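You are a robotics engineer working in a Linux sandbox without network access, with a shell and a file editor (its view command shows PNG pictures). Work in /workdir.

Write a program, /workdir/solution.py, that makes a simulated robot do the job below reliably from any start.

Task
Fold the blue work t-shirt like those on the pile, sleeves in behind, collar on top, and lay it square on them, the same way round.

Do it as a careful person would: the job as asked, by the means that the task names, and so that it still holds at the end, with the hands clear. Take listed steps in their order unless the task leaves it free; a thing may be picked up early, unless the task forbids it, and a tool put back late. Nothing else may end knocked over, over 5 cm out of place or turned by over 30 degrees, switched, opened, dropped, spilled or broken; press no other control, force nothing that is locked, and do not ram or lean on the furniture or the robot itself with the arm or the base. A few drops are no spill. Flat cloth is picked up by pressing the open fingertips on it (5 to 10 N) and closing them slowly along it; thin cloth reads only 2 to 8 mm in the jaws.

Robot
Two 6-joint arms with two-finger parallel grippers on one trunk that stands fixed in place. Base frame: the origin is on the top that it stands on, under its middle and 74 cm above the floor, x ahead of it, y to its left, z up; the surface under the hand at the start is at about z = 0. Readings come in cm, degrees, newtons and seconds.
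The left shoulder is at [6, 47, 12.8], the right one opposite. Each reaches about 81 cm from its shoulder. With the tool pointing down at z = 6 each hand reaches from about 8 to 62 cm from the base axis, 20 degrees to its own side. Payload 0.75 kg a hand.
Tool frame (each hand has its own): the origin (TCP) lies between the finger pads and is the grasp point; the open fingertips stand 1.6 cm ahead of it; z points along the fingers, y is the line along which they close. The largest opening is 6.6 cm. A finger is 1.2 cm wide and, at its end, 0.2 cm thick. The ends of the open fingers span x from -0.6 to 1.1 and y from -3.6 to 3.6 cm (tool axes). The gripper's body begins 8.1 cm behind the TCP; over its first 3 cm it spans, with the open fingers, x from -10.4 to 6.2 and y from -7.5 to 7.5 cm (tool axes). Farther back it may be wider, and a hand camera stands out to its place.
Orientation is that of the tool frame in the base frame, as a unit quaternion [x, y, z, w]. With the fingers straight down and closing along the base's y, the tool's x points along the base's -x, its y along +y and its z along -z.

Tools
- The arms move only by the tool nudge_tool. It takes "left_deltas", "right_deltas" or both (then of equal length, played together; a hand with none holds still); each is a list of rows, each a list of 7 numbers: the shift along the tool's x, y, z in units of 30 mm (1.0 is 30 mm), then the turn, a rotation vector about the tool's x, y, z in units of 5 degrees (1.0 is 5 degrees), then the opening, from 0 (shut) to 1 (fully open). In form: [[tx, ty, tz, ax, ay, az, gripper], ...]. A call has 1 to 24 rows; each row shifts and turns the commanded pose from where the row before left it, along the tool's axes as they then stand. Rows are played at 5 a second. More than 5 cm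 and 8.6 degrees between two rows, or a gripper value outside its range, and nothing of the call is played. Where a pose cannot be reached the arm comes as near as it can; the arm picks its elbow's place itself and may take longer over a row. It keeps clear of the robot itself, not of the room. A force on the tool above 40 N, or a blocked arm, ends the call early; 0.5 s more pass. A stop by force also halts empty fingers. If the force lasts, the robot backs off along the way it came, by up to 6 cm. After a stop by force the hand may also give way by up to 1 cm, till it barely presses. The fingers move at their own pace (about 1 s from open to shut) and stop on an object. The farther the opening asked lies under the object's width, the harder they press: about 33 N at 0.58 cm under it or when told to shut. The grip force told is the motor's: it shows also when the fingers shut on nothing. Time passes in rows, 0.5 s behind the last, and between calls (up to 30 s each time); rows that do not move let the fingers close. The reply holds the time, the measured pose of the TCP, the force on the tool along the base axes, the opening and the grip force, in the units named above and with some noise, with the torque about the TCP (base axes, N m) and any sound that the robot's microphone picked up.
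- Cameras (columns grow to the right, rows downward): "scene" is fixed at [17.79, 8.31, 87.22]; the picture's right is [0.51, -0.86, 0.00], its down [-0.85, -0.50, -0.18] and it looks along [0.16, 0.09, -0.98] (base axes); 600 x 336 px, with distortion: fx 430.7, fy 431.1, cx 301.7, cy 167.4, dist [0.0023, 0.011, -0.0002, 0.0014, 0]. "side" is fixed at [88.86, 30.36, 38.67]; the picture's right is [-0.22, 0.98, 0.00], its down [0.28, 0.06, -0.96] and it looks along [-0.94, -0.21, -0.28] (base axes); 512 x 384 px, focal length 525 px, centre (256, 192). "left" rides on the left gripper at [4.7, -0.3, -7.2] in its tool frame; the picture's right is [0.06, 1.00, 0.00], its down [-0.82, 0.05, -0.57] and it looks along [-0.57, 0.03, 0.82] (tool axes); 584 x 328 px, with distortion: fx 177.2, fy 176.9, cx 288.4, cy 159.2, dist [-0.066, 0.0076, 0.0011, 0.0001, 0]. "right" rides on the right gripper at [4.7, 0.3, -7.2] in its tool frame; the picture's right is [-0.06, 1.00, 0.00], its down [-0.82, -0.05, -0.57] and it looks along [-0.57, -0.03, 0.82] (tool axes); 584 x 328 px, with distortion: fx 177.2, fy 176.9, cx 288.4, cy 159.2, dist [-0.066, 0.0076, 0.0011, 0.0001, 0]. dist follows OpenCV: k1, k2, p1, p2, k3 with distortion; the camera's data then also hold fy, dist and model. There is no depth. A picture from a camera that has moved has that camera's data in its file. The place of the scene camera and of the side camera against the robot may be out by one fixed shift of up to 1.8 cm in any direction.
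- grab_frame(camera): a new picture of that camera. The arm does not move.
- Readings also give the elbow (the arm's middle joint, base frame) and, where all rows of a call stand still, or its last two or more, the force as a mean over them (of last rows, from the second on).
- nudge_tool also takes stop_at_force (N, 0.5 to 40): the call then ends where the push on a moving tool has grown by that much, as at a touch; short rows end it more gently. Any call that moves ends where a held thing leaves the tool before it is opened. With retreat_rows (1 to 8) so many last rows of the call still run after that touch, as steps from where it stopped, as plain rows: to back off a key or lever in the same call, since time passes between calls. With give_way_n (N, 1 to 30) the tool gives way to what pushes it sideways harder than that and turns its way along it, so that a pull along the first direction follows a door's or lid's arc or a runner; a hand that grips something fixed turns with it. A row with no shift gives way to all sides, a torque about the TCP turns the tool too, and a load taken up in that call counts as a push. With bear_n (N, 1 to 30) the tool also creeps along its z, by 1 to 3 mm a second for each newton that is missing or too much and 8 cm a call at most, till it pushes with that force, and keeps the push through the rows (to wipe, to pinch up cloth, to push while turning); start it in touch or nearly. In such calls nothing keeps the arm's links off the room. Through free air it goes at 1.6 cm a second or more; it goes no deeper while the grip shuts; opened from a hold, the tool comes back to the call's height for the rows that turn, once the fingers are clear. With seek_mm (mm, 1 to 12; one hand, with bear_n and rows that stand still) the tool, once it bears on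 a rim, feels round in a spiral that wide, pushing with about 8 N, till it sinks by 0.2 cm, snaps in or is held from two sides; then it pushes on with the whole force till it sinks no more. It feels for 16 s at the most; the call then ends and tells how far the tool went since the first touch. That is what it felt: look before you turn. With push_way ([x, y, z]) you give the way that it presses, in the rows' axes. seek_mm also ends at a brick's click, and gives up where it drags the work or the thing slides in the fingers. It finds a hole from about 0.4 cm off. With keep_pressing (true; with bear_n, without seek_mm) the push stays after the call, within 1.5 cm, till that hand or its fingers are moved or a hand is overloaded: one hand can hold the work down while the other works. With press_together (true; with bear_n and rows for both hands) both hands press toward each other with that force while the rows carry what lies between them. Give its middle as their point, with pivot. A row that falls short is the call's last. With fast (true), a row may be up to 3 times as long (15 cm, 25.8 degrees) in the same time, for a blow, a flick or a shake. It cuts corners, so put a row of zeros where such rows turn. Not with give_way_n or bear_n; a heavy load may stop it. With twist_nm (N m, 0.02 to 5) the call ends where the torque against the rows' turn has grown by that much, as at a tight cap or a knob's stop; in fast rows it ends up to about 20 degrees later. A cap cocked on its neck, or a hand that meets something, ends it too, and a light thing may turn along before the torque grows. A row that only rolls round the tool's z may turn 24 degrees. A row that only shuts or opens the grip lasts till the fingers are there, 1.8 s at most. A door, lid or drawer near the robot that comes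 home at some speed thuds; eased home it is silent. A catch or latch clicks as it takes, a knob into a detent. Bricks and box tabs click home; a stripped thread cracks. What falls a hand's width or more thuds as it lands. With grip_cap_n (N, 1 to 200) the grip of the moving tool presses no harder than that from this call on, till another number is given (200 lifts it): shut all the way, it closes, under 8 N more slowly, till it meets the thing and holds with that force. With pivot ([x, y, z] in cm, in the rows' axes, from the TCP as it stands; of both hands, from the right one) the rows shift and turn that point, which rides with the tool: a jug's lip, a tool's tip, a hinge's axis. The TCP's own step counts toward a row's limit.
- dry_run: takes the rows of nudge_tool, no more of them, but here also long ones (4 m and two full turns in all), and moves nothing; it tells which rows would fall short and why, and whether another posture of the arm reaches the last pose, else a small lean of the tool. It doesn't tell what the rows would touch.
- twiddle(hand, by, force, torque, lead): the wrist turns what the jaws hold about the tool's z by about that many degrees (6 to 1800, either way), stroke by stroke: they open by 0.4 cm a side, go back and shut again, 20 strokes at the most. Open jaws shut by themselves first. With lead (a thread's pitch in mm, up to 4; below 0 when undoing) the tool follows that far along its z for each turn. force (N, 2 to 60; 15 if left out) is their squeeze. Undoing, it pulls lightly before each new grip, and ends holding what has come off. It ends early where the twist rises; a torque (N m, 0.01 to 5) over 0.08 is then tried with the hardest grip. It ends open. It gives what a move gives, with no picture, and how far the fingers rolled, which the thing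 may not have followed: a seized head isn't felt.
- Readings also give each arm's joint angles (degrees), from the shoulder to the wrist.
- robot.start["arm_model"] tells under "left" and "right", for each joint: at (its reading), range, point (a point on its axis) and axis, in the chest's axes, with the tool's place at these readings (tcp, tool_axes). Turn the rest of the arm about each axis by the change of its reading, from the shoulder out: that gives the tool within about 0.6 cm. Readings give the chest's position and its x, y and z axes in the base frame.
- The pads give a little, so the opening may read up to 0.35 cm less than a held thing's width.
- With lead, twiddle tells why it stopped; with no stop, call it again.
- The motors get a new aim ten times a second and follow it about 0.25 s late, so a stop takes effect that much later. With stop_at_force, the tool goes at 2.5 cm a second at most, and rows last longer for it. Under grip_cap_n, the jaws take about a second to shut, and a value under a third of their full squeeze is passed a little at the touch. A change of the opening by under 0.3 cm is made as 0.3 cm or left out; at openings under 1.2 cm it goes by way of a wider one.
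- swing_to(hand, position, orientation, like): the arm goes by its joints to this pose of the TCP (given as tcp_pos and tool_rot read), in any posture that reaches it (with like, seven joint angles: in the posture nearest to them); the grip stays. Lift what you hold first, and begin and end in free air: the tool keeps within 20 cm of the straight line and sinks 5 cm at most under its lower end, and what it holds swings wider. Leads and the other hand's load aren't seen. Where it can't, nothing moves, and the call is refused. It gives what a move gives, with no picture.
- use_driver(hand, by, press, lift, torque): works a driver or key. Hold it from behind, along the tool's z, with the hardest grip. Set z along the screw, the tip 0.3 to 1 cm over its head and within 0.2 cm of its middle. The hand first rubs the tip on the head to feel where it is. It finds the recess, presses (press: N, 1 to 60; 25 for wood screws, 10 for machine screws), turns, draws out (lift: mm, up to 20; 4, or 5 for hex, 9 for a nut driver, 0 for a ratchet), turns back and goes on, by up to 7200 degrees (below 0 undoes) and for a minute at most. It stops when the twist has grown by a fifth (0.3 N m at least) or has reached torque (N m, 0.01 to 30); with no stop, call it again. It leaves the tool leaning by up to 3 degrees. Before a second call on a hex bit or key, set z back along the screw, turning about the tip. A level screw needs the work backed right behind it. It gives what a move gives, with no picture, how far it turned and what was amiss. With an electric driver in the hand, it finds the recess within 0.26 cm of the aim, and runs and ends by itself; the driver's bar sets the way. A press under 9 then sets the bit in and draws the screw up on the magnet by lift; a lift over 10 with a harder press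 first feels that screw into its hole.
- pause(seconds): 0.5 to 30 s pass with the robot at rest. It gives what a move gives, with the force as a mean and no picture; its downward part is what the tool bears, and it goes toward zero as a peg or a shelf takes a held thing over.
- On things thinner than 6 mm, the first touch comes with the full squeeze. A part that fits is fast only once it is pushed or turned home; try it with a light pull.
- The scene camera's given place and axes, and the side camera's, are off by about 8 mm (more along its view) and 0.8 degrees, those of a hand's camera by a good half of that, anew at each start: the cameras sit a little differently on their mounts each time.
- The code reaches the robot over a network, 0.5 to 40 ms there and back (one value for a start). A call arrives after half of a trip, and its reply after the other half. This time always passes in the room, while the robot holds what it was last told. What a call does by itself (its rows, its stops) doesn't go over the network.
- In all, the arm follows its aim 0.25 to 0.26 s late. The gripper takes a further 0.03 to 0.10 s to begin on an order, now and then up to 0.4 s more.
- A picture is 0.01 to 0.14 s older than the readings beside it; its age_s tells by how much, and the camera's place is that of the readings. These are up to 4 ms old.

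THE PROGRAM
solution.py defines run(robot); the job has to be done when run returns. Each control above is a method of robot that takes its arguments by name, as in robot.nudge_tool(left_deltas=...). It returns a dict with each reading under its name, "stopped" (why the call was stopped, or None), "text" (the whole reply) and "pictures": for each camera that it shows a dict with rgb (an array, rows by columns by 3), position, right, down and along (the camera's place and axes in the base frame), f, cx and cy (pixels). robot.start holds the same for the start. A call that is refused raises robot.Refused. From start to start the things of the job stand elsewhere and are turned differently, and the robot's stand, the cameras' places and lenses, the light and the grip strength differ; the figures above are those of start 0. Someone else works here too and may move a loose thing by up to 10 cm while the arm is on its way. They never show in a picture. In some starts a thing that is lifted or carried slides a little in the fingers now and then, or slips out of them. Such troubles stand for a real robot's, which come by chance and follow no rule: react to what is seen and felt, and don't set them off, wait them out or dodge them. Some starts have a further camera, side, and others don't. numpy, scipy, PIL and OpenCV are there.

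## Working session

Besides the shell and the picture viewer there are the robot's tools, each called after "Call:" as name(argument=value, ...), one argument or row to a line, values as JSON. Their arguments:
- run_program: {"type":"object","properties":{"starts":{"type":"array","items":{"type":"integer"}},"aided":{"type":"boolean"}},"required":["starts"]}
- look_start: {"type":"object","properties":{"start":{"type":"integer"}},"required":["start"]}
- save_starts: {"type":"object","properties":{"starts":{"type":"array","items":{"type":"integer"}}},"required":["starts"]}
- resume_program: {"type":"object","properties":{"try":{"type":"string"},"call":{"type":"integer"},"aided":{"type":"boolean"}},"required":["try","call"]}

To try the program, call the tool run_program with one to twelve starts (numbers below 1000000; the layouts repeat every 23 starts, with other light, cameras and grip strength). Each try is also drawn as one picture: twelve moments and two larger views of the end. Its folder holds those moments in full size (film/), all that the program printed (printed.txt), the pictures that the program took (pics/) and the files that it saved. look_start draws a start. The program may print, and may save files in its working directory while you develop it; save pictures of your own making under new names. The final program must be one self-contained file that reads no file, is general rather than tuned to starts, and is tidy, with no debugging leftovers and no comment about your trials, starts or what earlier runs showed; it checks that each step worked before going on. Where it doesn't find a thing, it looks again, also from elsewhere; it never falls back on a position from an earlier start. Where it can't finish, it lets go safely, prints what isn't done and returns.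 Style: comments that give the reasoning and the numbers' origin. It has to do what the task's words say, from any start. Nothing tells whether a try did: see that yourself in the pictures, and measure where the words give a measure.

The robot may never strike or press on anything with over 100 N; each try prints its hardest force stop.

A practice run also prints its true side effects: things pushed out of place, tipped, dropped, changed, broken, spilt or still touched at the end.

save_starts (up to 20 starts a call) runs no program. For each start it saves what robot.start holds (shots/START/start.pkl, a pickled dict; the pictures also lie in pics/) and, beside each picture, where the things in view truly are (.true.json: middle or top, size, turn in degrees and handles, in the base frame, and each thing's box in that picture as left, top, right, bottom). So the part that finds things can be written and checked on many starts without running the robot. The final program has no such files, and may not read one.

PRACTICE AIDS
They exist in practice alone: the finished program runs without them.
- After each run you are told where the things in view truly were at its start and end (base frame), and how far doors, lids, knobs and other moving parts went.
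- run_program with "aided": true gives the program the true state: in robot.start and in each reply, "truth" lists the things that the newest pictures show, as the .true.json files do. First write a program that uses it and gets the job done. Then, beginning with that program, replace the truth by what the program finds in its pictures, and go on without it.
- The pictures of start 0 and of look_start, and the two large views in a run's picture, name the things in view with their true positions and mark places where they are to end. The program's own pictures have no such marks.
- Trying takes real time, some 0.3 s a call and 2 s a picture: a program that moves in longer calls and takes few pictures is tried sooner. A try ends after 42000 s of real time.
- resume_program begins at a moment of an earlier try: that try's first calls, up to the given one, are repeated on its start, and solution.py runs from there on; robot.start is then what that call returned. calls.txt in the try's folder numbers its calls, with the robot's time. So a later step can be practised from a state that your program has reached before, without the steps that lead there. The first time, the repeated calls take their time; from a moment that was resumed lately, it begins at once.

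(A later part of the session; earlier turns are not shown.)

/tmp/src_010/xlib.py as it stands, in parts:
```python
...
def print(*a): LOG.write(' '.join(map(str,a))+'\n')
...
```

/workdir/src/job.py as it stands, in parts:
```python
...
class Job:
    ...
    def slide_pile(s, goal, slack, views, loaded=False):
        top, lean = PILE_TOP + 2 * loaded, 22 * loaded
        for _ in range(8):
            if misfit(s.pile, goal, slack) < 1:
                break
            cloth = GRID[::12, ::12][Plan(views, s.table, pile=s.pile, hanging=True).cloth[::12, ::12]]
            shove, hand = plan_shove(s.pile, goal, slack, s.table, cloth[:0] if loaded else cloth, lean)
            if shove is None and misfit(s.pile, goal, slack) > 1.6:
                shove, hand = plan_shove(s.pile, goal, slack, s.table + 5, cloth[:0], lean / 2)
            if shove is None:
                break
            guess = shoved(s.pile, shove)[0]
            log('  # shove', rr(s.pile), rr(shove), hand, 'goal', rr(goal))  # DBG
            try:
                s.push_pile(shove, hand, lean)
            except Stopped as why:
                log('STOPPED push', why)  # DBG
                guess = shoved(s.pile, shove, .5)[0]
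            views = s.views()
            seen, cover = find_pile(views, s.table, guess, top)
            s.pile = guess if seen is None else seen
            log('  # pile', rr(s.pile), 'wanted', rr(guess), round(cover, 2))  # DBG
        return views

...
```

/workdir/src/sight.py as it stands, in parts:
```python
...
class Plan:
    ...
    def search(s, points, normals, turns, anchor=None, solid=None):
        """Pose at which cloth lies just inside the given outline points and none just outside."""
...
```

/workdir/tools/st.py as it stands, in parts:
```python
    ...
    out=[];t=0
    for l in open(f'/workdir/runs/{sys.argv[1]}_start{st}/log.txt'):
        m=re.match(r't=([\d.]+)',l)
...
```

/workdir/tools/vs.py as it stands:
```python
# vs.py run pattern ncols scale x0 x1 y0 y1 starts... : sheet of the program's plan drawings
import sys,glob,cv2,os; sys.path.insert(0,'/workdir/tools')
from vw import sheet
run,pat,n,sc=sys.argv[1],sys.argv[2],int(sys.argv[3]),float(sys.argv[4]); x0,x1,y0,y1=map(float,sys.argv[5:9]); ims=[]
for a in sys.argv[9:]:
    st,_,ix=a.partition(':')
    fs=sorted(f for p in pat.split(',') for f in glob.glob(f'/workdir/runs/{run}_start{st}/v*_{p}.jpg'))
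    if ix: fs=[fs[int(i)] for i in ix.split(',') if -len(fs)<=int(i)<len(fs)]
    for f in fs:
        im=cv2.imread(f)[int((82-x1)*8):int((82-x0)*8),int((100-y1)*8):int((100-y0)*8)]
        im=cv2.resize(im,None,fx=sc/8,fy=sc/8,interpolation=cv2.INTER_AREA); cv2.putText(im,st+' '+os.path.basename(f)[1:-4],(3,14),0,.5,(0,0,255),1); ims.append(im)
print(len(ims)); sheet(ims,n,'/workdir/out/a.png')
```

View /workdir/out/a.png

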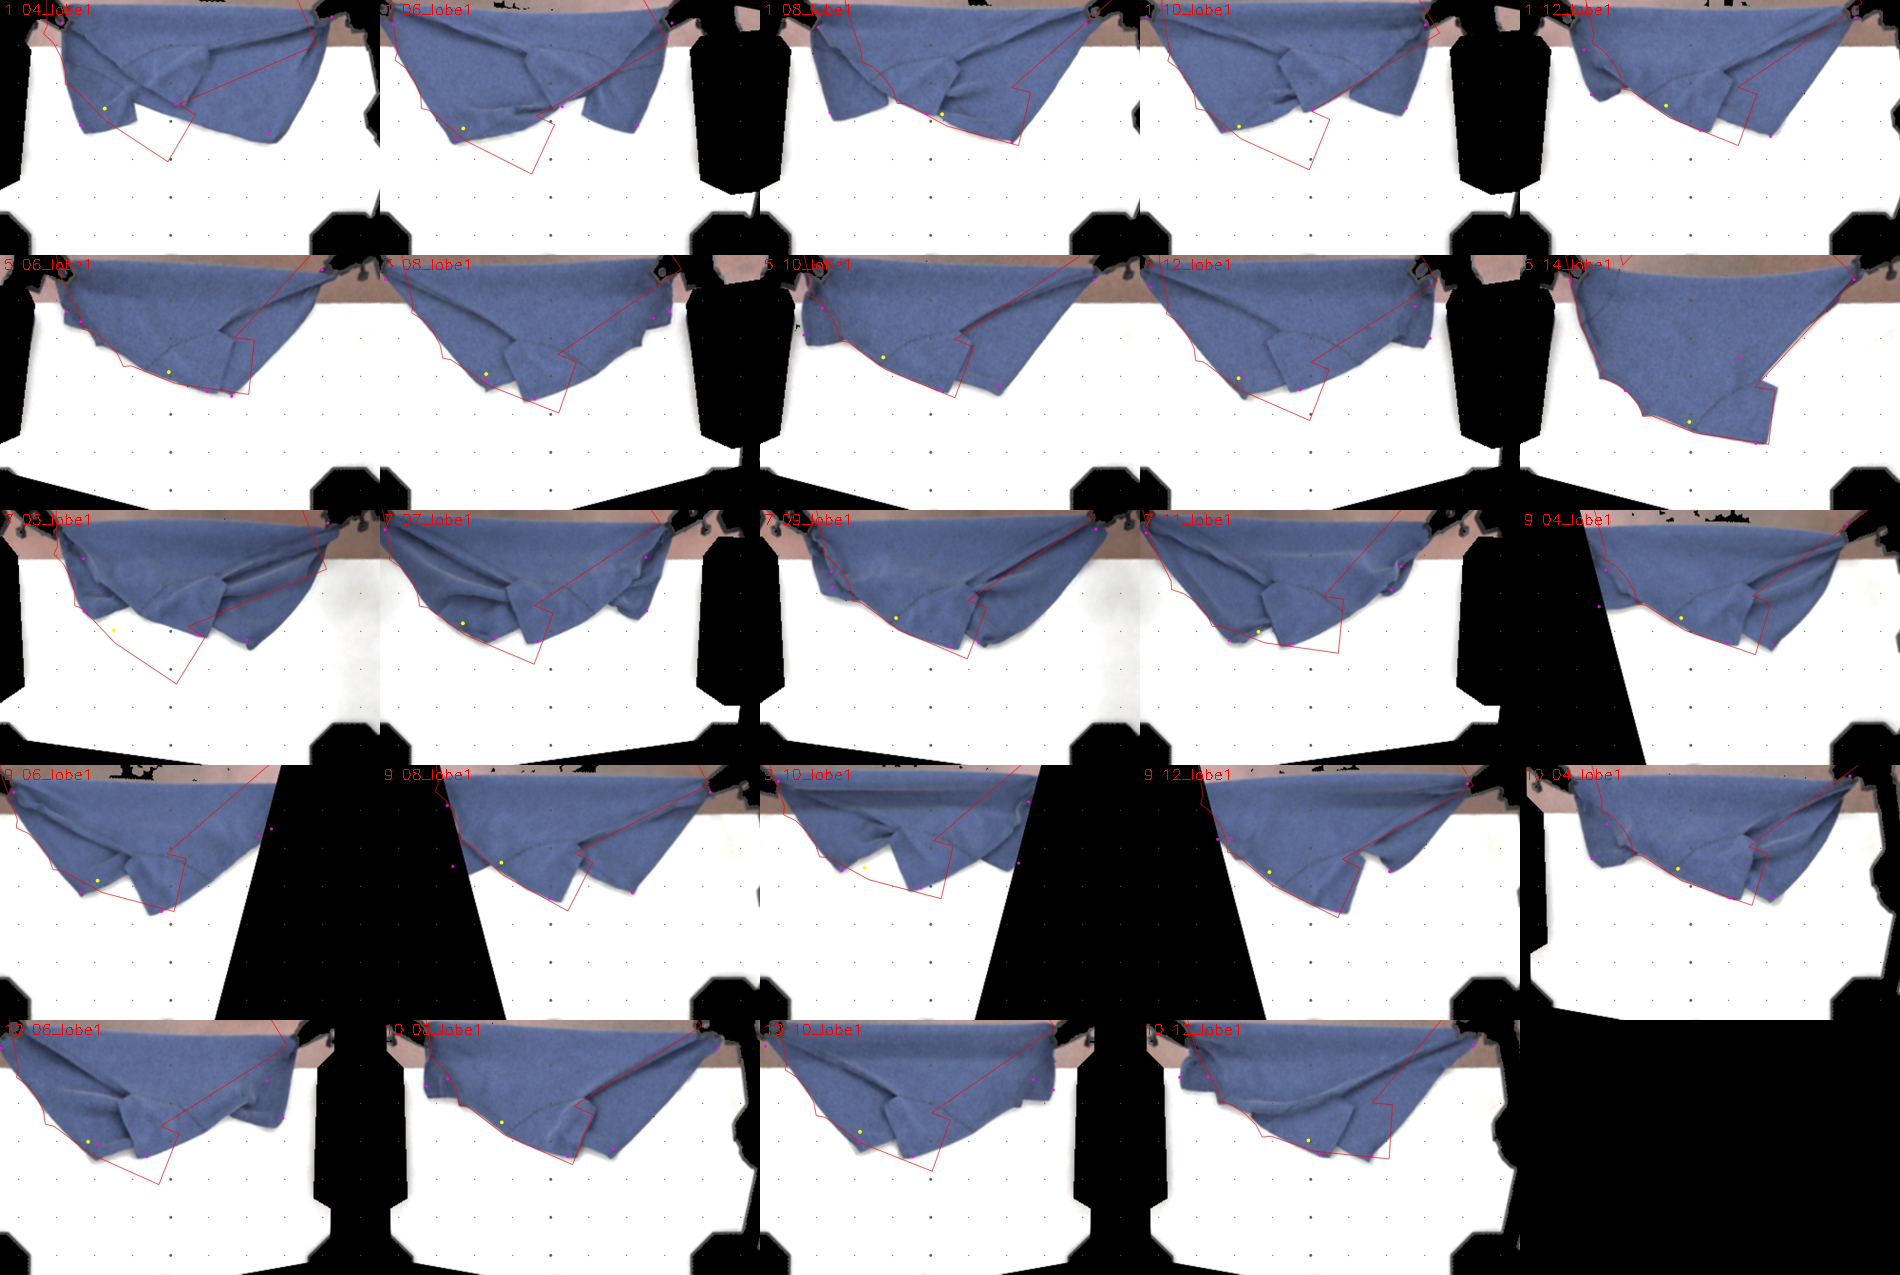

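```bash
cd /workdir; python3 tools/vs.py 020 tail 7 5 12 56 -38 16 0 2 3 8 12 14 1 5 7 9 10
```

```text
31
```

View /workdir/out/a.png

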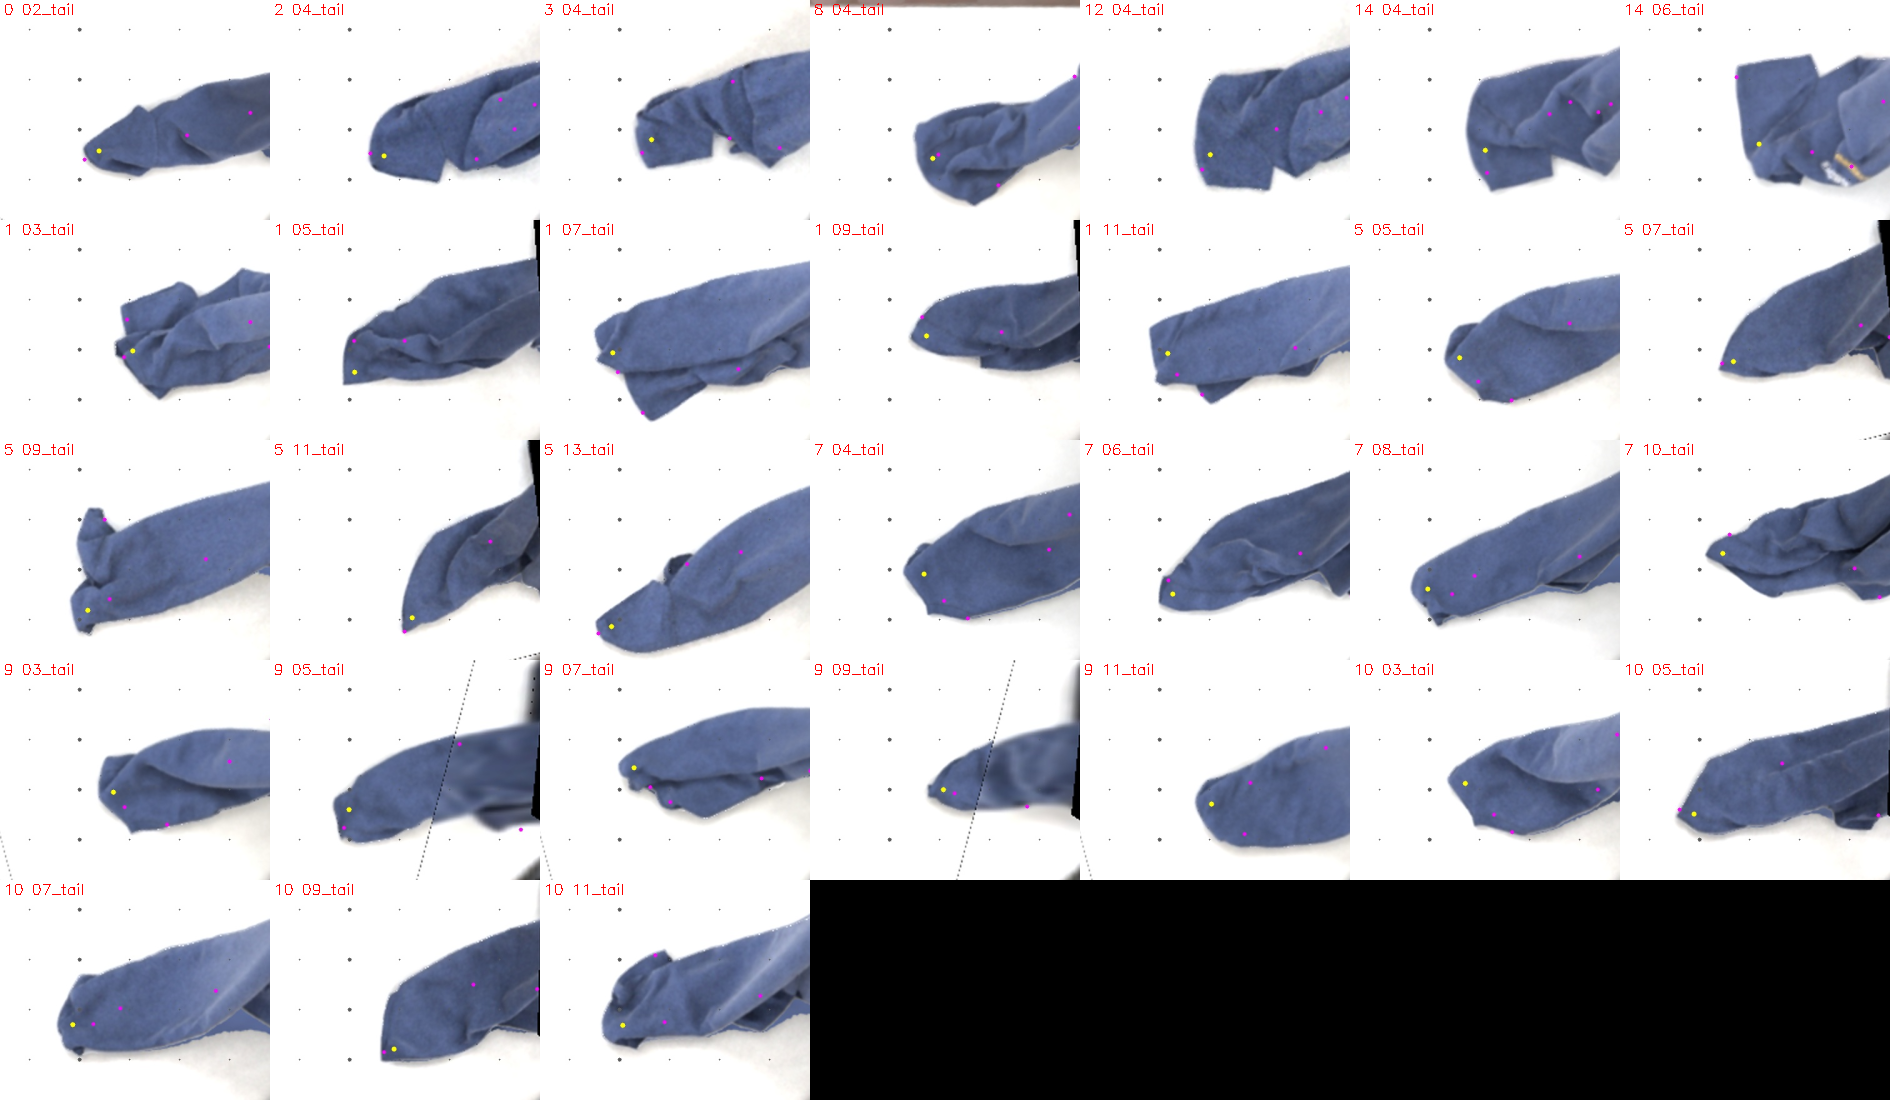

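```bash
cd /workdir; cat > tools/ps.py <<'EOF'
# ps.py run starts: pushes
import sys,re
for st in sys.argv[2:]:
    print('--',st); F=0
    for l in open(f'/workdir/runs/{sys.argv[1]}_start{st}/log.txt'):
        if '# table' in l: print(l.strip().split(' 1.0')[0][:80])
        if '# shove' in l: cur=l.strip()[8:]; F=[]; 
        elif l.startswith('t=') and F!=0: F.append(re.search(r't(\d+) e\[([^]]*)\] F\[([^]]*)\]',l).groups())
        elif l.startswith('STOPPED push'): cur+=' STOP '+l[13:].replace('the force on the tool passed its limit at','')[:45].strip()
        elif '# pile' in l: print(cur,'=>',l.strip()[7:], '|',F[1] if len(F)>1 else ''); F=0
EOF
python3 tools/ps.py 020 0 8 2 3 5 12; tail -n 22 runs/020_start16/log.txt | cut -c1-260 | head -12; sed -n '/LAID\|laid/,$p' runs/020_start14/log.txt | cut -c1-230 | head -14
```

```text
-- 0
# table [59.0, nan, nan, 59.4] pile [36.3, 60.0, 94.0]
[36.3, 60.0, 94.0] [2.0, 0.0, 18.0, 30.0] P goal [37.3, 30.9, 0.0] => [35.9, 30.9, 56.3] wanted [36.7, 30.7, 51.7] 0.99 | ('0', '0.1, 0.1, 0.0', '-11.0, 2.0, 1.0')
[35.9, 30.9, 56.3] [0.0, 13.0, -18.0, 8.0] P goal [37.3, 30.9, 0.0] => [44.0, 34.9, 36.0] wanted [42.9, 34.6, 35.8] 0.95 | ('0', '0.0, -0.3, 0.2', '7.0, -6.0, -1.0')
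[44.0, 34.9, 36.0] [1.0, 5.0, 9.0, 14.0] P goal [37.3, 30.9, 0.0] => [37.0, 47.1, 5.3] wanted [37.6, 47.1, 0.8] 1.0 | ('0', '0.1, -0.2, -0.2', '10.0, -8.0, -4.0')
[37.0, 47.1, 5.3] [3.0, -2.0, 18.0, 18.0] P goal [37.3, 30.9, 0.0] => [41.2, 28.3, -12.1] wanted [41.1, 29.7, -14.5] 0.99 | ('0', '-0.1, 0.3, 0.1', '-11.0, 1.0, 1.0')
[41.2, 28.3, -12.1] [2.0, -5.0, -18.0, 4.0] P goal [37.3, 30.9, 0.0] => [36.6, 28.2, 5.4] wanted [37.5, 30.0, -0.3] 1.0 | ('0', '0.1, -0.1, -0.6', '18.0, -5.0, -3.0')
[36.6, 28.2, 5.4] [0.0, 5.0, 18.0, 4.0] P goal [37.3, 30.9, 0.0] => [40.4, 29.4, -4.7] wanted [40.4, 29.4, -6.4] 1.0 | ('0', '-0.2, 0.1, 0.1', '-8.0, 3.0, 0.0')
[40.4, 29.4, -4.7] [2.0, 0.0, -18.0, 4.0] P goal [37.3, 30.9, 0.0] => [35.3, 28.6, 7.2] wanted [36.6, 30.8, 1.0] 1.0 | ('0', '0.1, -0.1, -0.6', '18.0, -6.0, -2.0')
[35.3, 28.6, 7.2] [2.0, 13.0, 0.0, 8.0] P goal [37.3, 30.9, 0.0] => [26.2, 30.0, -26.8] wanted [27.5, 29.9, -26.3] 0.99 | ('0', '0.1, 0.1, -0.7', '12.0, -13.0, -3.0')
-- 8
# table [54.7, nan, 64.9, nan] pile [28.2, 15.9, 82.8]
[28.2, 15.9, 82.8] [0.0, 13.0, 0.0, 10.0] P goal [39.0, 47.2, 90.0] => [33.8, 25.8, 41.2] wanted [32.9, 24.5, 41.0] 1.0 | ('0', '0.2, -0.1, -0.3', '2.0, -10.0, -2.0')
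[33.8, 25.8, 41.2] [0.0, -9.0, 9.0, 22.0] P goal [39.0, 47.2, 90.0] => [40.4, 46.7, 86.7] wanted [39.8, 46.3, 88.5] 0.88 | ('0', '-0.1, -0.3, -0.0', '-0.0, -1.0, 1.0')
[40.4, 46.7, 86.7] [2.0, 5.0, 9.0, 18.0] P goal [37.3, 29.9, 0.0] => [34.2, 30.7, 43.1] wanted [35.8, 29.7, 45.3] 1.0 | ('0', '-0.2, 0.3, -0.1', '-11.0, 2.0, -1.0')
[34.2, 30.7, 43.1] [2.0, -2.0, 9.0, 2.0] P goal [37.3, 29.9, 0.0] => [32.7, 29.0, 42.8] wanted [32.9, 29.1, 43.0] 1.0 | ('0', '0.3, 0.5, -0.3', '12.0, 0.0, -2.0')
[32.7, 29.0, 42.8] [0.0, 9.0, -18.0, 6.0] P goal [37.3, 29.9, 0.0] => [38.8, 31.5, 34.0] wanted [38.3, 31.1, 34.7] 0.97 | ('0', '-0.2, -0.1, 0.1', '3.0, -6.0, -2.0')
[38.8, 31.5, 34.0] [2.0, 2.0, 18.0, 2.0] P goal [37.3, 29.9, 0.0] => [37.4, 30.2, 30.7] wanted [37.6, 30.0, 30.0] 0.99 | ('0', '0.3, 1.2, -0.5', '13.0, 1.0, 1.0')
[37.4, 30.2, 30.7] [2.0, 0.0, 18.0, 2.0] P goal [37.3, 29.9, 0.0] => [35.7, 29.0, 27.7] wanted [36.0, 28.8, 27.8] 1.0 | ('0', '0.4, 1.1, -0.5', '14.0, -1.0, -1.0')
[35.7, 29.0, 27.7] [0.0, 2.0, 18.0, 4.0] P goal [37.3, 29.9, 0.0] => [39.7, 31.7, 19.0] wanted [38.7, 31.6, 19.6] 0.98 | ('0', '-0.1, 0.0, -0.3', '5.0, -9.0, -2.0')
[39.7, 31.7, 19.0] [1.0, -2.0, 18.0, 12.0] P goal [37.3, 29.9, 0.0] => [35.1, 42.9, 1.8] wanted [33.8, 42.1, 4.4] 1.0 | ('0', '-0.2, -0.4, -0.6', '10.0, -10.0, -1.0')
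[35.1, 42.9, 1.8] [3.0, -2.0, 9.0, 14.0] P goal [37.3, 29.9, 0.0] => [36.3, 27.3, -3.1] wanted [37.3, 29.1, -1.5] 1.0 | ('0', '-0.1, 0.4, -0.0', '-10.0, 2.0, 1.0')
-- 2
# table [73.9, 4.7, nan, 64.9] pile [29.7, -15.1, -106.2]
[29.7, 15.1, -73.8] [1.0, 0.0, 18.0, 10.0] P goal [39.0, 47.2, -90.0] => [38.5, 17.1, -94.0] wanted [38.7, 19.3, -92.1] 1.0 | ('0', '0.1, -0.1, -0.4', '3.0, -9.0, -2.0')
[38.5, 17.1, -94.0] [2.0, 0.0, 0.0, 30.0] P goal [39.0, 47.2, -90.0] => [41.3, 47.1, -94.5] wanted [40.6, 47.0, -94.0] 1.0 | ('0', '-0.0, -0.3, -0.4', '10.0, -6.0, -4.0')
[41.3, 47.1, -94.5] [0.0, -13.0, 18.0, 18.0] P goal [37.3, 31.3, 0.0] => [49.7, 33.5, -47.5] wanted [51.7, 33.0, -48.3] 1.0 | ('0', '-0.2, 0.2, -0.0', '-9.0, 5.0, 1.0')
[49.7, 33.5, -47.5] [3.0, 0.0, -18.0, 8.0] P goal [37.3, 31.3, 0.0] => [42.0, 27.6, -35.7] wanted [42.9, 29.4, -33.8] 1.0 | ('0', '0.2, 0.4, -0.7', '18.0, 0.0, -2.0')
[42.0, 27.6, -35.7] [2.0, -13.0, -18.0, 6.0] P goal [37.3, 31.3, 0.0] => [34.6, 31.7, -10.5] wanted [37.3, 31.2, -3.3] 1.0 | ('0', '0.9, -2.1, 1.3', '15.0, -7.0, 14.0')
[34.6, 31.7, -10.5] [0.0, -13.0, -9.0, 2.0] P goal [37.3, 31.3, 0.0] => [37.1, 32.2, 2.2] wanted [36.5, 31.2, -0.8] 1.0 | ('0', '0.0, 0.4, -0.2', '-5.0, 10.0, 0.0')
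-- 3
# table [nan, 4.9, 84.9, 75.2] pile [30.9, -22.9, -100.8]
[30.9, 22.9, -79.2] [1.0, 2.0, 0.0, 14.0] P goal [39.0, 54.0, -90.0] => [43.4, 23.8, -91.7] wanted [44.8, 24.5, -88.2] 1.0 | ('0', '-0.2, 0.2, -0.1', '-8.0, 8.0, 0.0')
[43.4, 23.8, -91.7] [2.0, -2.0, 9.0, 30.0] P goal [39.0, 54.0, -90.0] => [41.8, 53.7, -95.5] wanted [40.2, 53.6, -94.0] 0.81 | ('0', '0.2, -0.2, -0.3', '8.0, -4.0, -5.0')
[41.8, 53.7, -95.5] [0.0, -13.0, 0.0, 14.0] P goal [37.3, 30.5, 0.0] => [48.2, 43.5, -35.9] wanted [47.2, 41.5, -37.0] 1.0 | ('0', '-0.2, 0.3, 0.0', '-9.0, 4.0, -0.0')
[48.2, 43.5, -35.9] [3.0, -2.0, -18.0, 16.0] P goal [37.3, 30.5, 0.0] => [40.0, 28.4, -2.3] wanted [39.1, 30.6, 1.3] 1.0 | ('0', '0.3, 0.1, -0.1', '12.0, 1.0, -2.0')
[40.0, 28.4, -2.3] [2.0, 2.0, -18.0, 4.0] P goal [37.3, 30.5, 0.0] => [35.3, 29.4, -0.2] wanted [36.2, 29.7, 0.9] 1.0 | ('0', '0.3, -0.1, -0.6', '19.0, -6.0, -2.0')
-- 5
# table [59.5, nan, 69.7, nan] pile [30.4, 19.9, 77.9]
[30.4, 19.9, 77.9] [0.0, 9.0, -18.0, 14.0] P goal [39.0, 52.0, 90.0] => [40.4, 29.9, 52.0] wanted [39.2, 30.7, 59.1] 0.99 | ('0', '0.0, 0.0, -0.5', '5.0, -10.0, -4.0')
[40.4, 29.9, 52.0] [2.0, -5.0, 18.0, 6.0] P goal [39.0, 52.0, 90.0] => [37.2, 24.3, 48.3] wanted [38.4, 24.2, 52.7] 1.0 | ('0', '0.2, 0.6, -0.3', '13.0, -1.0, -2.0')
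[37.2, 24.3, 48.3] [0.0, -9.0, 18.0, 28.0] P goal [39.0, 52.0, 90.0] => [41.5, 52.9, 81.6] wanted [39.6, 51.7, 85.9] 0.99 | ('0', '0.0, -0.4, -0.6', '12.0, -5.0, -3.0')
-- 12
# table [73.3, 4.8, nan, 64.9] pile [26.8, -13.3, -92.1]
[26.8, 13.3, -87.9] [1.0, -2.0, 9.0, 12.0] P goal [39.0, 47.2, -90.0] => [38.9, 14.3, -93.0] wanted [38.7, 15.2, -91.3] 1.0 | ('0', '-0.1, 0.3, -0.3', '-5.0, 10.0, 1.0')
[38.9, 14.3, -93.0] [2.0, 0.0, 0.0, 32.0] P goal [39.0, 47.2, -90.0] => [40.3, 46.8, -90.9] wanted [40.5, 46.2, -93.0] 1.0 | ('0', '0.1, -0.1, -0.5', '13.0, -7.0, -4.0')
[40.3, 46.8, -90.9] [0.0, -13.0, 9.0, 16.0] P goal [37.3, 29.0, 0.0] STOP stopped in row 3 (right hand):  52 N (the rea => [40.1, 41.3, -86.4] wanted [43.3, 39.4, -63.6] 0.98 | ('0', '-1.7, 31.1, 1.3', '-8.0, -5.0, 1.0')
[40.1, 41.3, -86.4] [1.0, -9.0, -9.0, 10.0] P goal [37.3, 29.0, 0.0] => [48.3, 44.0, -65.2] wanted [49.6, 43.6, -48.5] 0.99 | ('0', '-0.4, 0.2, -0.3', '-13.0, 7.0, 2.0')
[48.3, 44.0, -65.2] [3.0, -2.0, -18.0, 20.0] P goal [37.3, 29.0, 0.0] STOP stopped in row 14 (right hand):  42 N (the re => [31.8, 35.6, -16.0] wanted [38.8, 40.8, -41.9] 1.0 | ('0', '3.5, 2.4, 1.4', '-8.0, -2.0, 0.0')
[31.8, 35.6, -16.0] [3.0, -2.0, 18.0, 6.0] P goal [37.3, 29.0, 0.0] => [29.5, 30.5, -24.7] wanted [31.7, 29.6, -22.6] 1.0 | ('0', '0.4, 1.9, 0.8', '-12.0, 9.0, 20.0')
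[29.5, 30.5, -24.7] [0.0, -13.0, 9.0, 8.0] P goal [37.3, 29.0, 0.0] => [38.7, 29.5, 1.5] wanted [37.4, 30.2, 2.7] 1.0 | ('0', '0.1, 0.6, -0.4', '-6.0, 10.0, 2.0')
[38.7, 29.5, 1.5] [3.0, 2.0, 9.0, 24.0] P goal [26.8, 13.3, -87.9] => [36.2, 6.7, -32.1] wanted [35.6, 6.1, -34.5] 1.0 | ('22', '1.7, 2.2, 1.0', '-11.0, 11.0, 14.0')
[36.2, 6.7, -32.1] [2.0, 9.0, 18.0, 12.0] N goal [26.8, 13.3, -87.9] => [33.2, 13.9, -81.8] wanted [27.2, 14.1, -82.2] 1.0 | ('22', '2.3, -0.1, 1.4', '5.0, -7.0, 17.0')
[33.2, 13.9, -81.8] [3.0, -2.0, 9.0, 6.0] P goal [26.8, 13.3, -87.9] => [27.7, 12.5, -81.3] wanted [27.4, 12.2, -83.1] 1.0 | ('22', '2.3, 1.9, 0.6', '23.0, -6.0, 12.0')
t=38.2 w=728 n=18 P[-9.8, 2.0, 1.0, -49.0] t0 e[4.7, 4.8, 12.6] F[4.0, 13.0, -1.0] o3.92
    >> ["right hand out of reach, approached as far as the arm can: row 8 (row 8: the arm would meet the robot's body; short by 7.1 cm and 4.0 degrees)"]
STOPPED a row fell short
t=39.8 w=757 n=5 P[-5.1, 6.8, 17.6, -52.1] t0 e[-0.3, 0.0, -0.8] F[1.0, -1.0, -7.0] o2.93
t=40.5 w=768 n=8 P[30.0, 50.0, 40.0, -90.0] t4 e[-35.4, -43.2, -21.9] F[0.0, -1.0, -7.0] o2.93
    >> ["right hand out of reach, approached as far as the arm can: row 1 (row 1: the arm would meet the robot's body; short by 3.2 cm and 0.0 degrees)"]
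STOPPED a row fell short
t=42.0 w=796 n=5 P[-5.4, 6.8, 22.1, -52.9] t0 e[-0.2, -0.1, -3.4] F[-3.0, -12.0, 2.0] o2.93
    >> ["right hand out of reach, approached as far as the arm can: row 5 (row 5: the arm would meet the robot's body; short by 3.4 cm and 0.0 degrees)"]
STOPPED a row fell short
t=43.6 w=819 n=5 P[-5.6, 6.7, 22.7, -53.0] t0 e[0.0, 0.0, -4.0] F[-4.0, -11.0, 1.0] o2.93
    >> ["right hand out of reach, approached as far as the arm can: row 5 (row 5: the arm would meet the robot's body; short by 3.5 cm and 0.0 degrees)"]
  # 8 laid {'hem': [31.38, 27.45, -3.92], 'top': [29.11, 28.2, 2.92], 'shares': [0.98, 0.98], 'ink': [-0.68, -17.8], 'near': [-19.8, -21.0]} area 2753 dots []
  # 8 tuck {} area 2753 dots [[10.9, -7.5], [50.7, -10.3]]
t=137.3 w=2330 n=19 P[10.9, -7.5, 1.0, -3.9] t0 e[0.5, -0.5, 1.2] F[1.0, -8.0, 19.0] o0.5 N[50.7, -10.3, 1.0, -3.9] t0 e[0.3, 0.0, 0.7] F[-6.0, -4.0, 8.0] o0.41
   clipped N [53.7, 7.4, 45.0] [53.1, 6.8, 44.6]
   clipped N [53.7, 7.4, 45.0] [53.1, 6.8, 44.6]
t=141.4 w=2394 n=18 P[13.5, 11.0, 45.0, -5.0] t20 e[-0.1, -0.8, -1.1] F[-0.0, 2.0, -10.0] o0.48 N[53.1, 6.8, 44.6, -5.0] t96 e[-0.1, 0.5, -0.7] F[-11.0, -14.0, -6.0] o0.39
  # truth {'centre': [33.5, -8.1, 27.7], 'own_corners': [[57.7, -0.5, 18.6], [14.0, -1.3, 13.7], [12.1, -6.7, 19.9], [58.1, -6.3, 17.2]], 'neck': [30.9, -6.1, 8.3], 'lies_open': 0.12, 'top_z': 44.9} None None
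  # 9 hang
t=145.6 w=2467 n=18 P[10.3, -25.7, 3.0, -5.0] t44 e[0.9, 0.1, -0.3] F[-1.0, 23.0, 8.0] o0.46 N[50.5, -29.3, 3.0, -5.0] t0 e[-0.1, 0.4, -0.5] F[14.0, 7.0, -1.0] o0.39
t=147.5 w=2500 n=7 P[10.3, -25.7, 15.0, -5.0] t50 e[0.5, 0.0, -3.8] F[0.0, -3.0, -7.0] o2.95 N[50.5, -29.3, 15.0, -5.0] t0 e[-0.2, 0.1, -1.5] F[4.0, 1.0, -6.0] o3.0
t=149.9 w=2502 n=9 P[30.0, 50.0, 40.0, -90.0] t4 e[-0.0, -0.2, -0.3] F[-7.0, -1.0, -10.0] o6.55 N[30.0, -50.0, 40.0, 90.0] t4 e[0.3, -0.1, -0.4] F[1.0, 0.0, -7.0] o6.59
  # truth {'centre': [30.6, 13.3, 1.0], 'own_corners': [[55.4, 11.0, 0.2], [13.1, 7.2, 0.1], [9.4, 6.6, 0.1], [55.8, 3.8, 0.1]], 'neck': [27.7, -5.9, 0.2], 'lies_open': 0.48, 'top_z': 3.3} [39.0, -47.3, 4.9] -103.0
  # ink 21.8125 0.0
  # 10 doubled {} area 1637 dots []
```

```bash
cd /workdir; python3 tools/vs.py 020 tuck,doubled 4 5.5 -5 70 -42 42 0 2:0,1 3:0,1 8 14
```

```text
11
```

View /workdir/out/a.png

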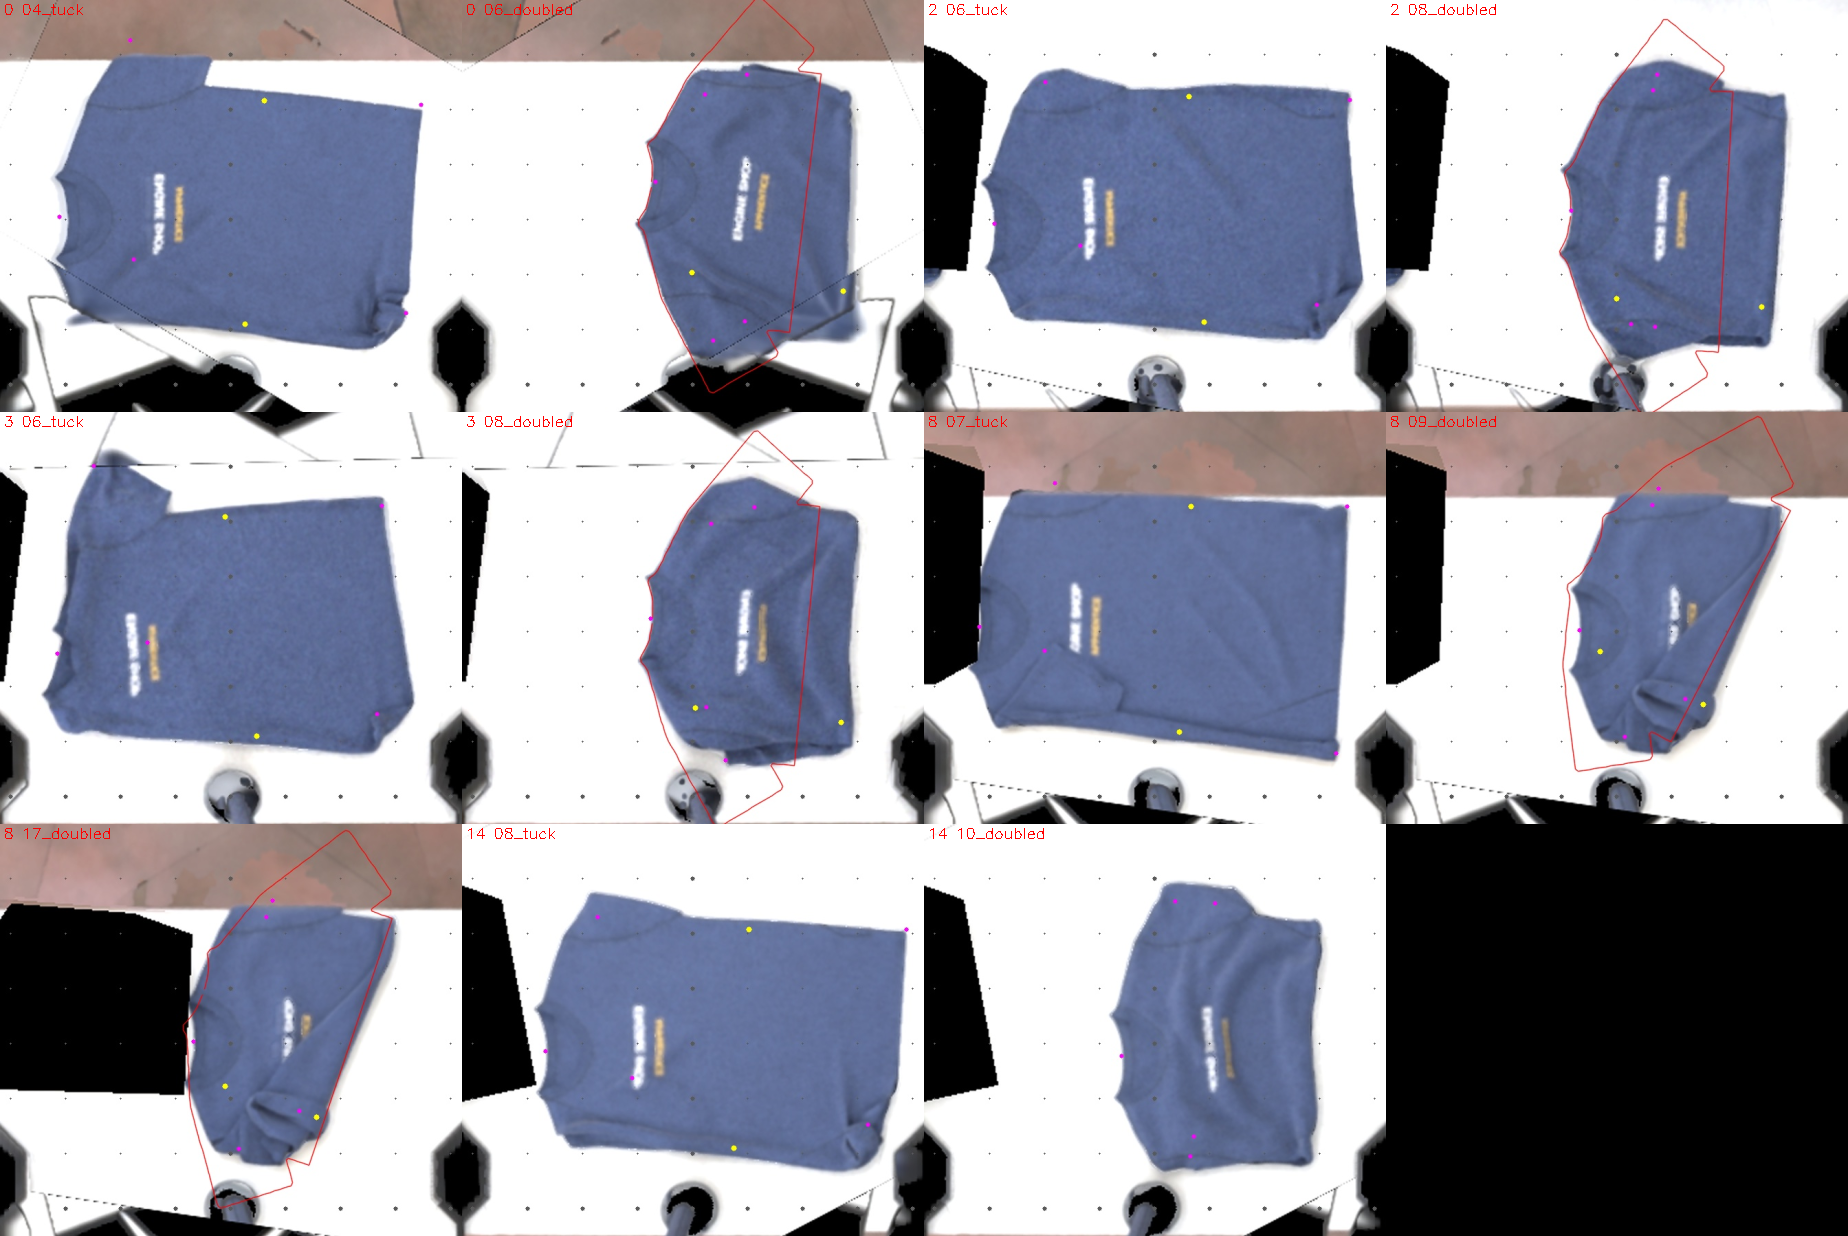

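```bash
cd /workdir; grep -A8 "shove \[40.3, 46.8" runs/020_start12/log.txt | cut -c1-220; grep -A6 "shove \[42.0, 27.6" runs/020_start2/log.txt | cut -c1-220;  grep -A6 "shove \[49.7, 33.5" runs/020_start2/log.txt | cut -c1-220; sed -n '/7 tuck/,/doubled/p' runs/020_start8/log.txt | cut -c1-230; grep -h "^t=" runs/018_start5/log.txt | tail -1 | cut -c1-30; grep -h "^t=" runs/020_start8/log.txt | cut -d' ' -f1,2 | sed -n '1~8p' | tr '\n' ' '; sed -n '1,30p' runs/020_start16/log.txt | grep -v truth | cut -c1-200
```

```text
  # shove [40.3, 46.8, -90.9] [0.0, -13.0, 9.0, 16.0] P goal [37.3, 29.0, 0.0]
t=107.5 w=1830 n=8 P[27.6, 65.2, 4.2, -90.9] t0 e[-0.1, 0.1, -0.2] F[1.0, 3.0, 12.0] o6.55
t=108.5 w=1852 n=11 P[29.3, 32.7, 2.3, -36.2] t0 e[-1.7, 31.1, 1.3] F[-8.0, -5.0, 1.0] o6.59
    >> ['stopped in row 3 (right hand): the force on the tool passed its limit at 52 N (the readings are from after the stop); the commanded pose is now the measured one']
t=110.3 w=1884 n=6 P[30.0, 50.0, 40.0, -90.0] t4 e[0.3, 0.2, -0.3] F[-7.0, -2.0, -11.0] o6.59
STOPPED push stopped in row 3 (right hand): the force on the tool passed its limit at 52 N (the readings are from after the stop); the commanded pose is now the measured one
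  # truth {'centre': [30.5, 12.9, 0.9], 'own_corners': [[54.9, 10.6, 1.2], [13.6, -0.7, 0.2], [8.7, 3.6, 0.1], [57.5, 8.3, 0.1]], 'neck': [28.3, -6.5, 0.2], 'lies_open': 0.5, 'top_z': 3.3} [40.6, -51.5, 4.9] -92.0
  # pile [40.1, 41.3, -86.4] wanted [43.3, 39.4, -63.6] 0.98
  # shove [40.1, 41.3, -86.4] [1.0, -9.0, -9.0, 10.0] P goal [37.3, 29.0, 0.0]
  # shove [42.0, 27.6, -35.7] [2.0, -13.0, -18.0, 6.0] P goal [37.3, 31.3, 0.0]
t=129.6 w=2209 n=11 P[64.4, 27.5, 4.2, -35.7] t15 e[0.2, -0.2, 0.4] F[3.0, -1.0, 5.0] o6.57
t=132.1 w=2256 n=10 P[53.3, 43.3, 2.3, -3.3] t0 e[0.9, -2.1, 1.3] F[15.0, -7.0, 14.0] o6.61
t=134.3 w=2288 n=8 P[30.0, 50.0, 40.0, -90.0] t4 e[0.2, -0.2, -0.3] F[7.0, 0.0, 9.0] o6.57
  # truth {'centre': [30.9, 12.8, 0.8], 'own_corners': [[53.5, 6.7, 0.2], [10.4, 7.1, 0.2], [10.9, 2.7, 0.9], [56.3, 7.4, 0.1]], 'neck': [31.8, -7.8, 0.2], 'lies_open': 0.51, 'top_z': 3.3} [34.2, -31.7, 4.9] -170.0
  # pile [34.6, 31.7, -10.5] wanted [37.3, 31.2, -3.3] 1.0
  # shove [34.6, 31.7, -10.5] [0.0, -13.0, -9.0, 2.0] P goal [37.3, 31.3, 0.0]
  # shove [49.7, 33.5, -47.5] [3.0, 0.0, -18.0, 8.0] P goal [37.3, 31.3, 0.0]
t=121.5 w=2066 n=10 P[65.4, 47.9, 4.2, -137.5] t8 e[0.2, -0.0, 0.2] F[-14.0, 0.0, 0.0] o6.57
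t=123.5 w=2101 n=7 P[53.0, 44.5, 2.3, -123.8] t0 e[0.2, 0.4, -0.7] F[18.0, 0.0, -2.0] o6.57
t=125.4 w=2134 n=7 P[30.0, 50.0, 40.0, -90.0] t4 e[0.2, -0.1, -0.2] F[5.0, 0.0, 7.0] o6.57
  # truth {'centre': [30.9, 12.8, 0.9], 'own_corners': [[53.5, 6.7, 0.2], [10.4, 7.1, 0.2], [10.9, 2.7, 0.9], [56.3, 7.4, 0.1]], 'neck': [32.1, -7.2, 0.6], 'lies_open': 0.5, 'top_z': 3.3} [41.5, -27.9, 4.9] -146.0
  # pile [42.0, 27.6, -35.7] wanted [42.9, 29.4, -33.8] 1.0
  # shove [42.0, 27.6, -35.7] [2.0, -13.0, -18.0, 6.0] P goal [37.3, 31.3, 0.0]
  # 7 tuck {} area 2817 dots [[11.7, -4.6], [52.7, -6.6]]
t=125.3 w=2081 n=19 P[11.7, -4.6, 1.0, -2.9] t0 e[0.6, -0.1, 1.1] F[-1.0, 5.0, 15.0] o0.75 N[52.7, -6.6, 1.1, -2.9] t15 e[0.5, 0.1, 0.7] F[-11.0, -10.0, 5.0] o0.39
   clipped N [54.2, 7.4, 45.0] [53.5, 6.6, 44.5]
   clipped N [54.2, 7.4, 45.0] [53.5, 6.6, 44.5]
t=129.5 w=2154 n=18 P[13.0, 11.0, 45.0, -5.0] t19 e[0.2, -1.0, -0.9] F[1.0, -9.0, 4.0] o0.68 N[53.5, 6.6, 44.5, -5.0] t96 e[-0.2, 0.4, -1.1] F[-14.0, -19.0, -8.0] o0.36
  # truth {'centre': [33.3, 10.3, 27.8], 'own_corners': [[21.7, 4.6, 16.6], [56.7, 7.4, 17.2], [57.5, 10.2, 21.1], [13.2, 13.9, 17.2]], 'neck': [33.8, 8.8, 8.4], 'lies_open': 0.12, 'top_z': 45.0} None None
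  # 8 hang
t=133.8 w=2298 n=18 P[9.8, -25.7, 3.0, -5.0] t44 e[0.6, 0.2, 0.2] F[-1.0, 20.0, 7.0] o0.65 N[51.0, -29.3, 3.0, -5.0] t0 e[0.1, 0.3, -0.5] F[16.0, 7.0, -0.0] o0.36
t=135.8 w=2330 n=7 P[9.8, -25.7, 15.0, -5.0] t50 e[-0.1, 0.1, -3.7] F[1.0, -23.0, -2.0] o2.96 N[51.0, -29.3, 15.0, -5.0] t0 e[0.2, -0.1, -1.4] F[2.0, 0.0, -6.0] o2.96
t=138.2 w=2367 n=9 P[30.0, 50.0, 40.0, -90.0] t4 e[0.3, 0.1, 0.1] F[-7.0, -1.0, -10.0] o6.55 N[30.0, -50.0, 40.0, 90.0] t4 e[-0.2, 0.2, -0.0] F[-1.0, 0.0, -7.0] o6.55
  # truth {'centre': [31.6, -11.5, 0.9], 'own_corners': [[17.7, -12.6, 0.1], [52.9, -6.5, 0.5], [55.9, -7.7, -9.8], [10.8, -1.6, 1.7]], 'neck': [30.2, 6.7, 0.2], 'lies_open': 0.39, 'top_z': 6.0} [40.6, 48.0, 4.9] 89.0
  # ink 13.5 3.0
  # 9 doubled {'pose': [44.7, 5.77, -27.36], 'raw': [39.96, 6.45, -22.99], 'top': [44.7, 5.77, -18.22], 'share': 0.9, 'length': 31.89, 'ink': [-3.13, -19.77], 'left': [-22.0, -28.7, -27.1], 'right': [38.2, 20.6, 23.1]} area 1262 d
t=78.7 w=183 n=10 N[30.0, -50.
t=0.8 w=1 t=25.1 w=43 t=53.8 w=664 t=76.0 w=1244 t=99.8 w=1652 t=114.3 w=1884 t=150.9 w=2394 t=177.0 w=2465 t=205.4 w=2523 t=0.8 w=1 n=1 P[31.2, 27.9, 30.6, -0.1] t0 e[0.1, -0.1, 0.0] F[5.0, -4.0, 5.0] o6.61 N[28.4, -5.2, 28.0, 0.2] t9 e[0.1, 0.2, -0.6] F[9.0, 18.0, 11.0] o6.61
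t=2.9 w=2 n=8 P[30.0, 50.0, 40.0, -90.0] t22 e[0.1, -0.0, -0.5] F[0.0, -1.0, -4.0] o6.61 N[30.0, -50.0, 40.0, 90.0] t22 e[-0.2, 0.0, -0.6] F[2.0, -1.0, -1.0] o6.61
t=3.9 w=4 n=1 P[30.0, 50.0, 40.0, -90.0] t4 e[0.1, 0.1, -0.5] F[0.0, -1.0, -5.0] o6.61 N[30.0, -50.0, 40.0, 90.0] t4 e[-0.3, -0.3, -0.3] F[-6.0, 0.0, -11.0] o6.61
  # table [59.5, nan, nan, 59.7] pile [36.0, 63.0, 89.3] 0.9903846383094788 [(11, 0), (7, 1), (6, 2), (5, 1), (5, 2)]
  # corner [50.2, 16.6, 50.0] 0.73
  # 1 heap {} area 409 dots [[35.7, 26.0], [37.7, 5.1]]
t=16.1 w=253 n=15 P[35.7, 26.0, 1.1, -119.3] t2 e[0.5, -0.4, 0.9] F[-1.0, 2.0, 16.0] o0.85
t=17.8 w=300 n=4 P[35.7, 26.0, 25.0, -119.3] t2 e[-0.3, -0.1, -7.1] F[0.0, -1.0, 1.0] o0.0
    >> ['stopped in row 4 (left hand): the held thing left the tool; the commanded pose is now the measured one']
STOPPED stopped in row 4 (left hand): the held thing left the tool; the commanded pose is now the measured one
t=19.3 w=321 n=5 P[35.4, 25.9, 21.9, -119.2] t0 e[-0.1, 0.1, -0.8] F[1.0, -1.0, -6.0] o3.01
t=20.9 w=322 n=5 P[30.0, 50.0, 40.0, -90.0] t4 e[0.2, -0.1, -0.9] F[-1.0, 0.0, -6.0] o6.61
t=21.8 w=323 n=2 N[30.0, -50.0, 40.0, 90.0] t4 e[-0.2, -0.3, -0.2] F[-1.0, 0.0, -1.0] o6.61
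  # corner [50.5, 16.5, 49.3] 0.66
  # 2 heap {} area 422 dots [[36.2, 26.0], [37.7, 5.1]]
t=27.9 w=484 n=17 P[37.7, 5.1, 0.7, -66.8] t16 e[-0.4, -0.9, 1.6] F[-9.0, 8.0, 14.0] o0.76
t=29.5 w=539 n=5 P[37.7, 5.1, 25.0, -66.8] t17 e[0.2, -0.3, -1.8] F[2.0, -2.0, -6.0] o0.68
t=31.8 w=589 n=9 P[30.0, 50.0, 40.0, -90.0] t4 e[-0.2, 0.3, -0.2] F[-0.0, -1.0, -1.0] o6.61 N[28.0, -24.0, 77.0, 46.3] t116 e[0.4, 0.6, -1.0] F[-0.0, -2.0, -10.0] o0.67
t=35.7 w=674 n=16 N[34.0, -40.0, 49.0, 14.0] t31 e[-0.3, -0.2, 0.1] F[-2.0, 0.0, -4.0] o0.65
  # 3 tail {} area 141 dots [[-9.8, 2.0]]
t=38.2 w=728 n=18 P[-9.8, 2.0, 1.0, -49.0] t0 e[4.7, 4.8, 12.6] F[4.0, 13.0, -1.0] o3.92
    >> ["right hand out of reach, approached as far as the arm can: row 8 (row 8: the arm would meet the robot's body; short by 7.1 cm and 4.0 degrees)"]
STOPPED a row fell short
t=39.8 w=757 n=5 P[-5.1, 6.8, 17.6, -52.1] t0 e[-0.3, 0.0, -0.8] F[1.0, -1.0, -7.0] o2.93
t=40.5 w=768 n=8 P[30.0, 50.0, 40.0, -90.0] t4 e[-35.4, -43.2, -21.9] F[0.0, -1.0, -7.0] o2.93
    >> ["right hand out of reach, approached as far as the arm can: row 1 (row 1: the arm would meet the robot's body; short by 3.2 cm and 0.0 degrees)"]
```

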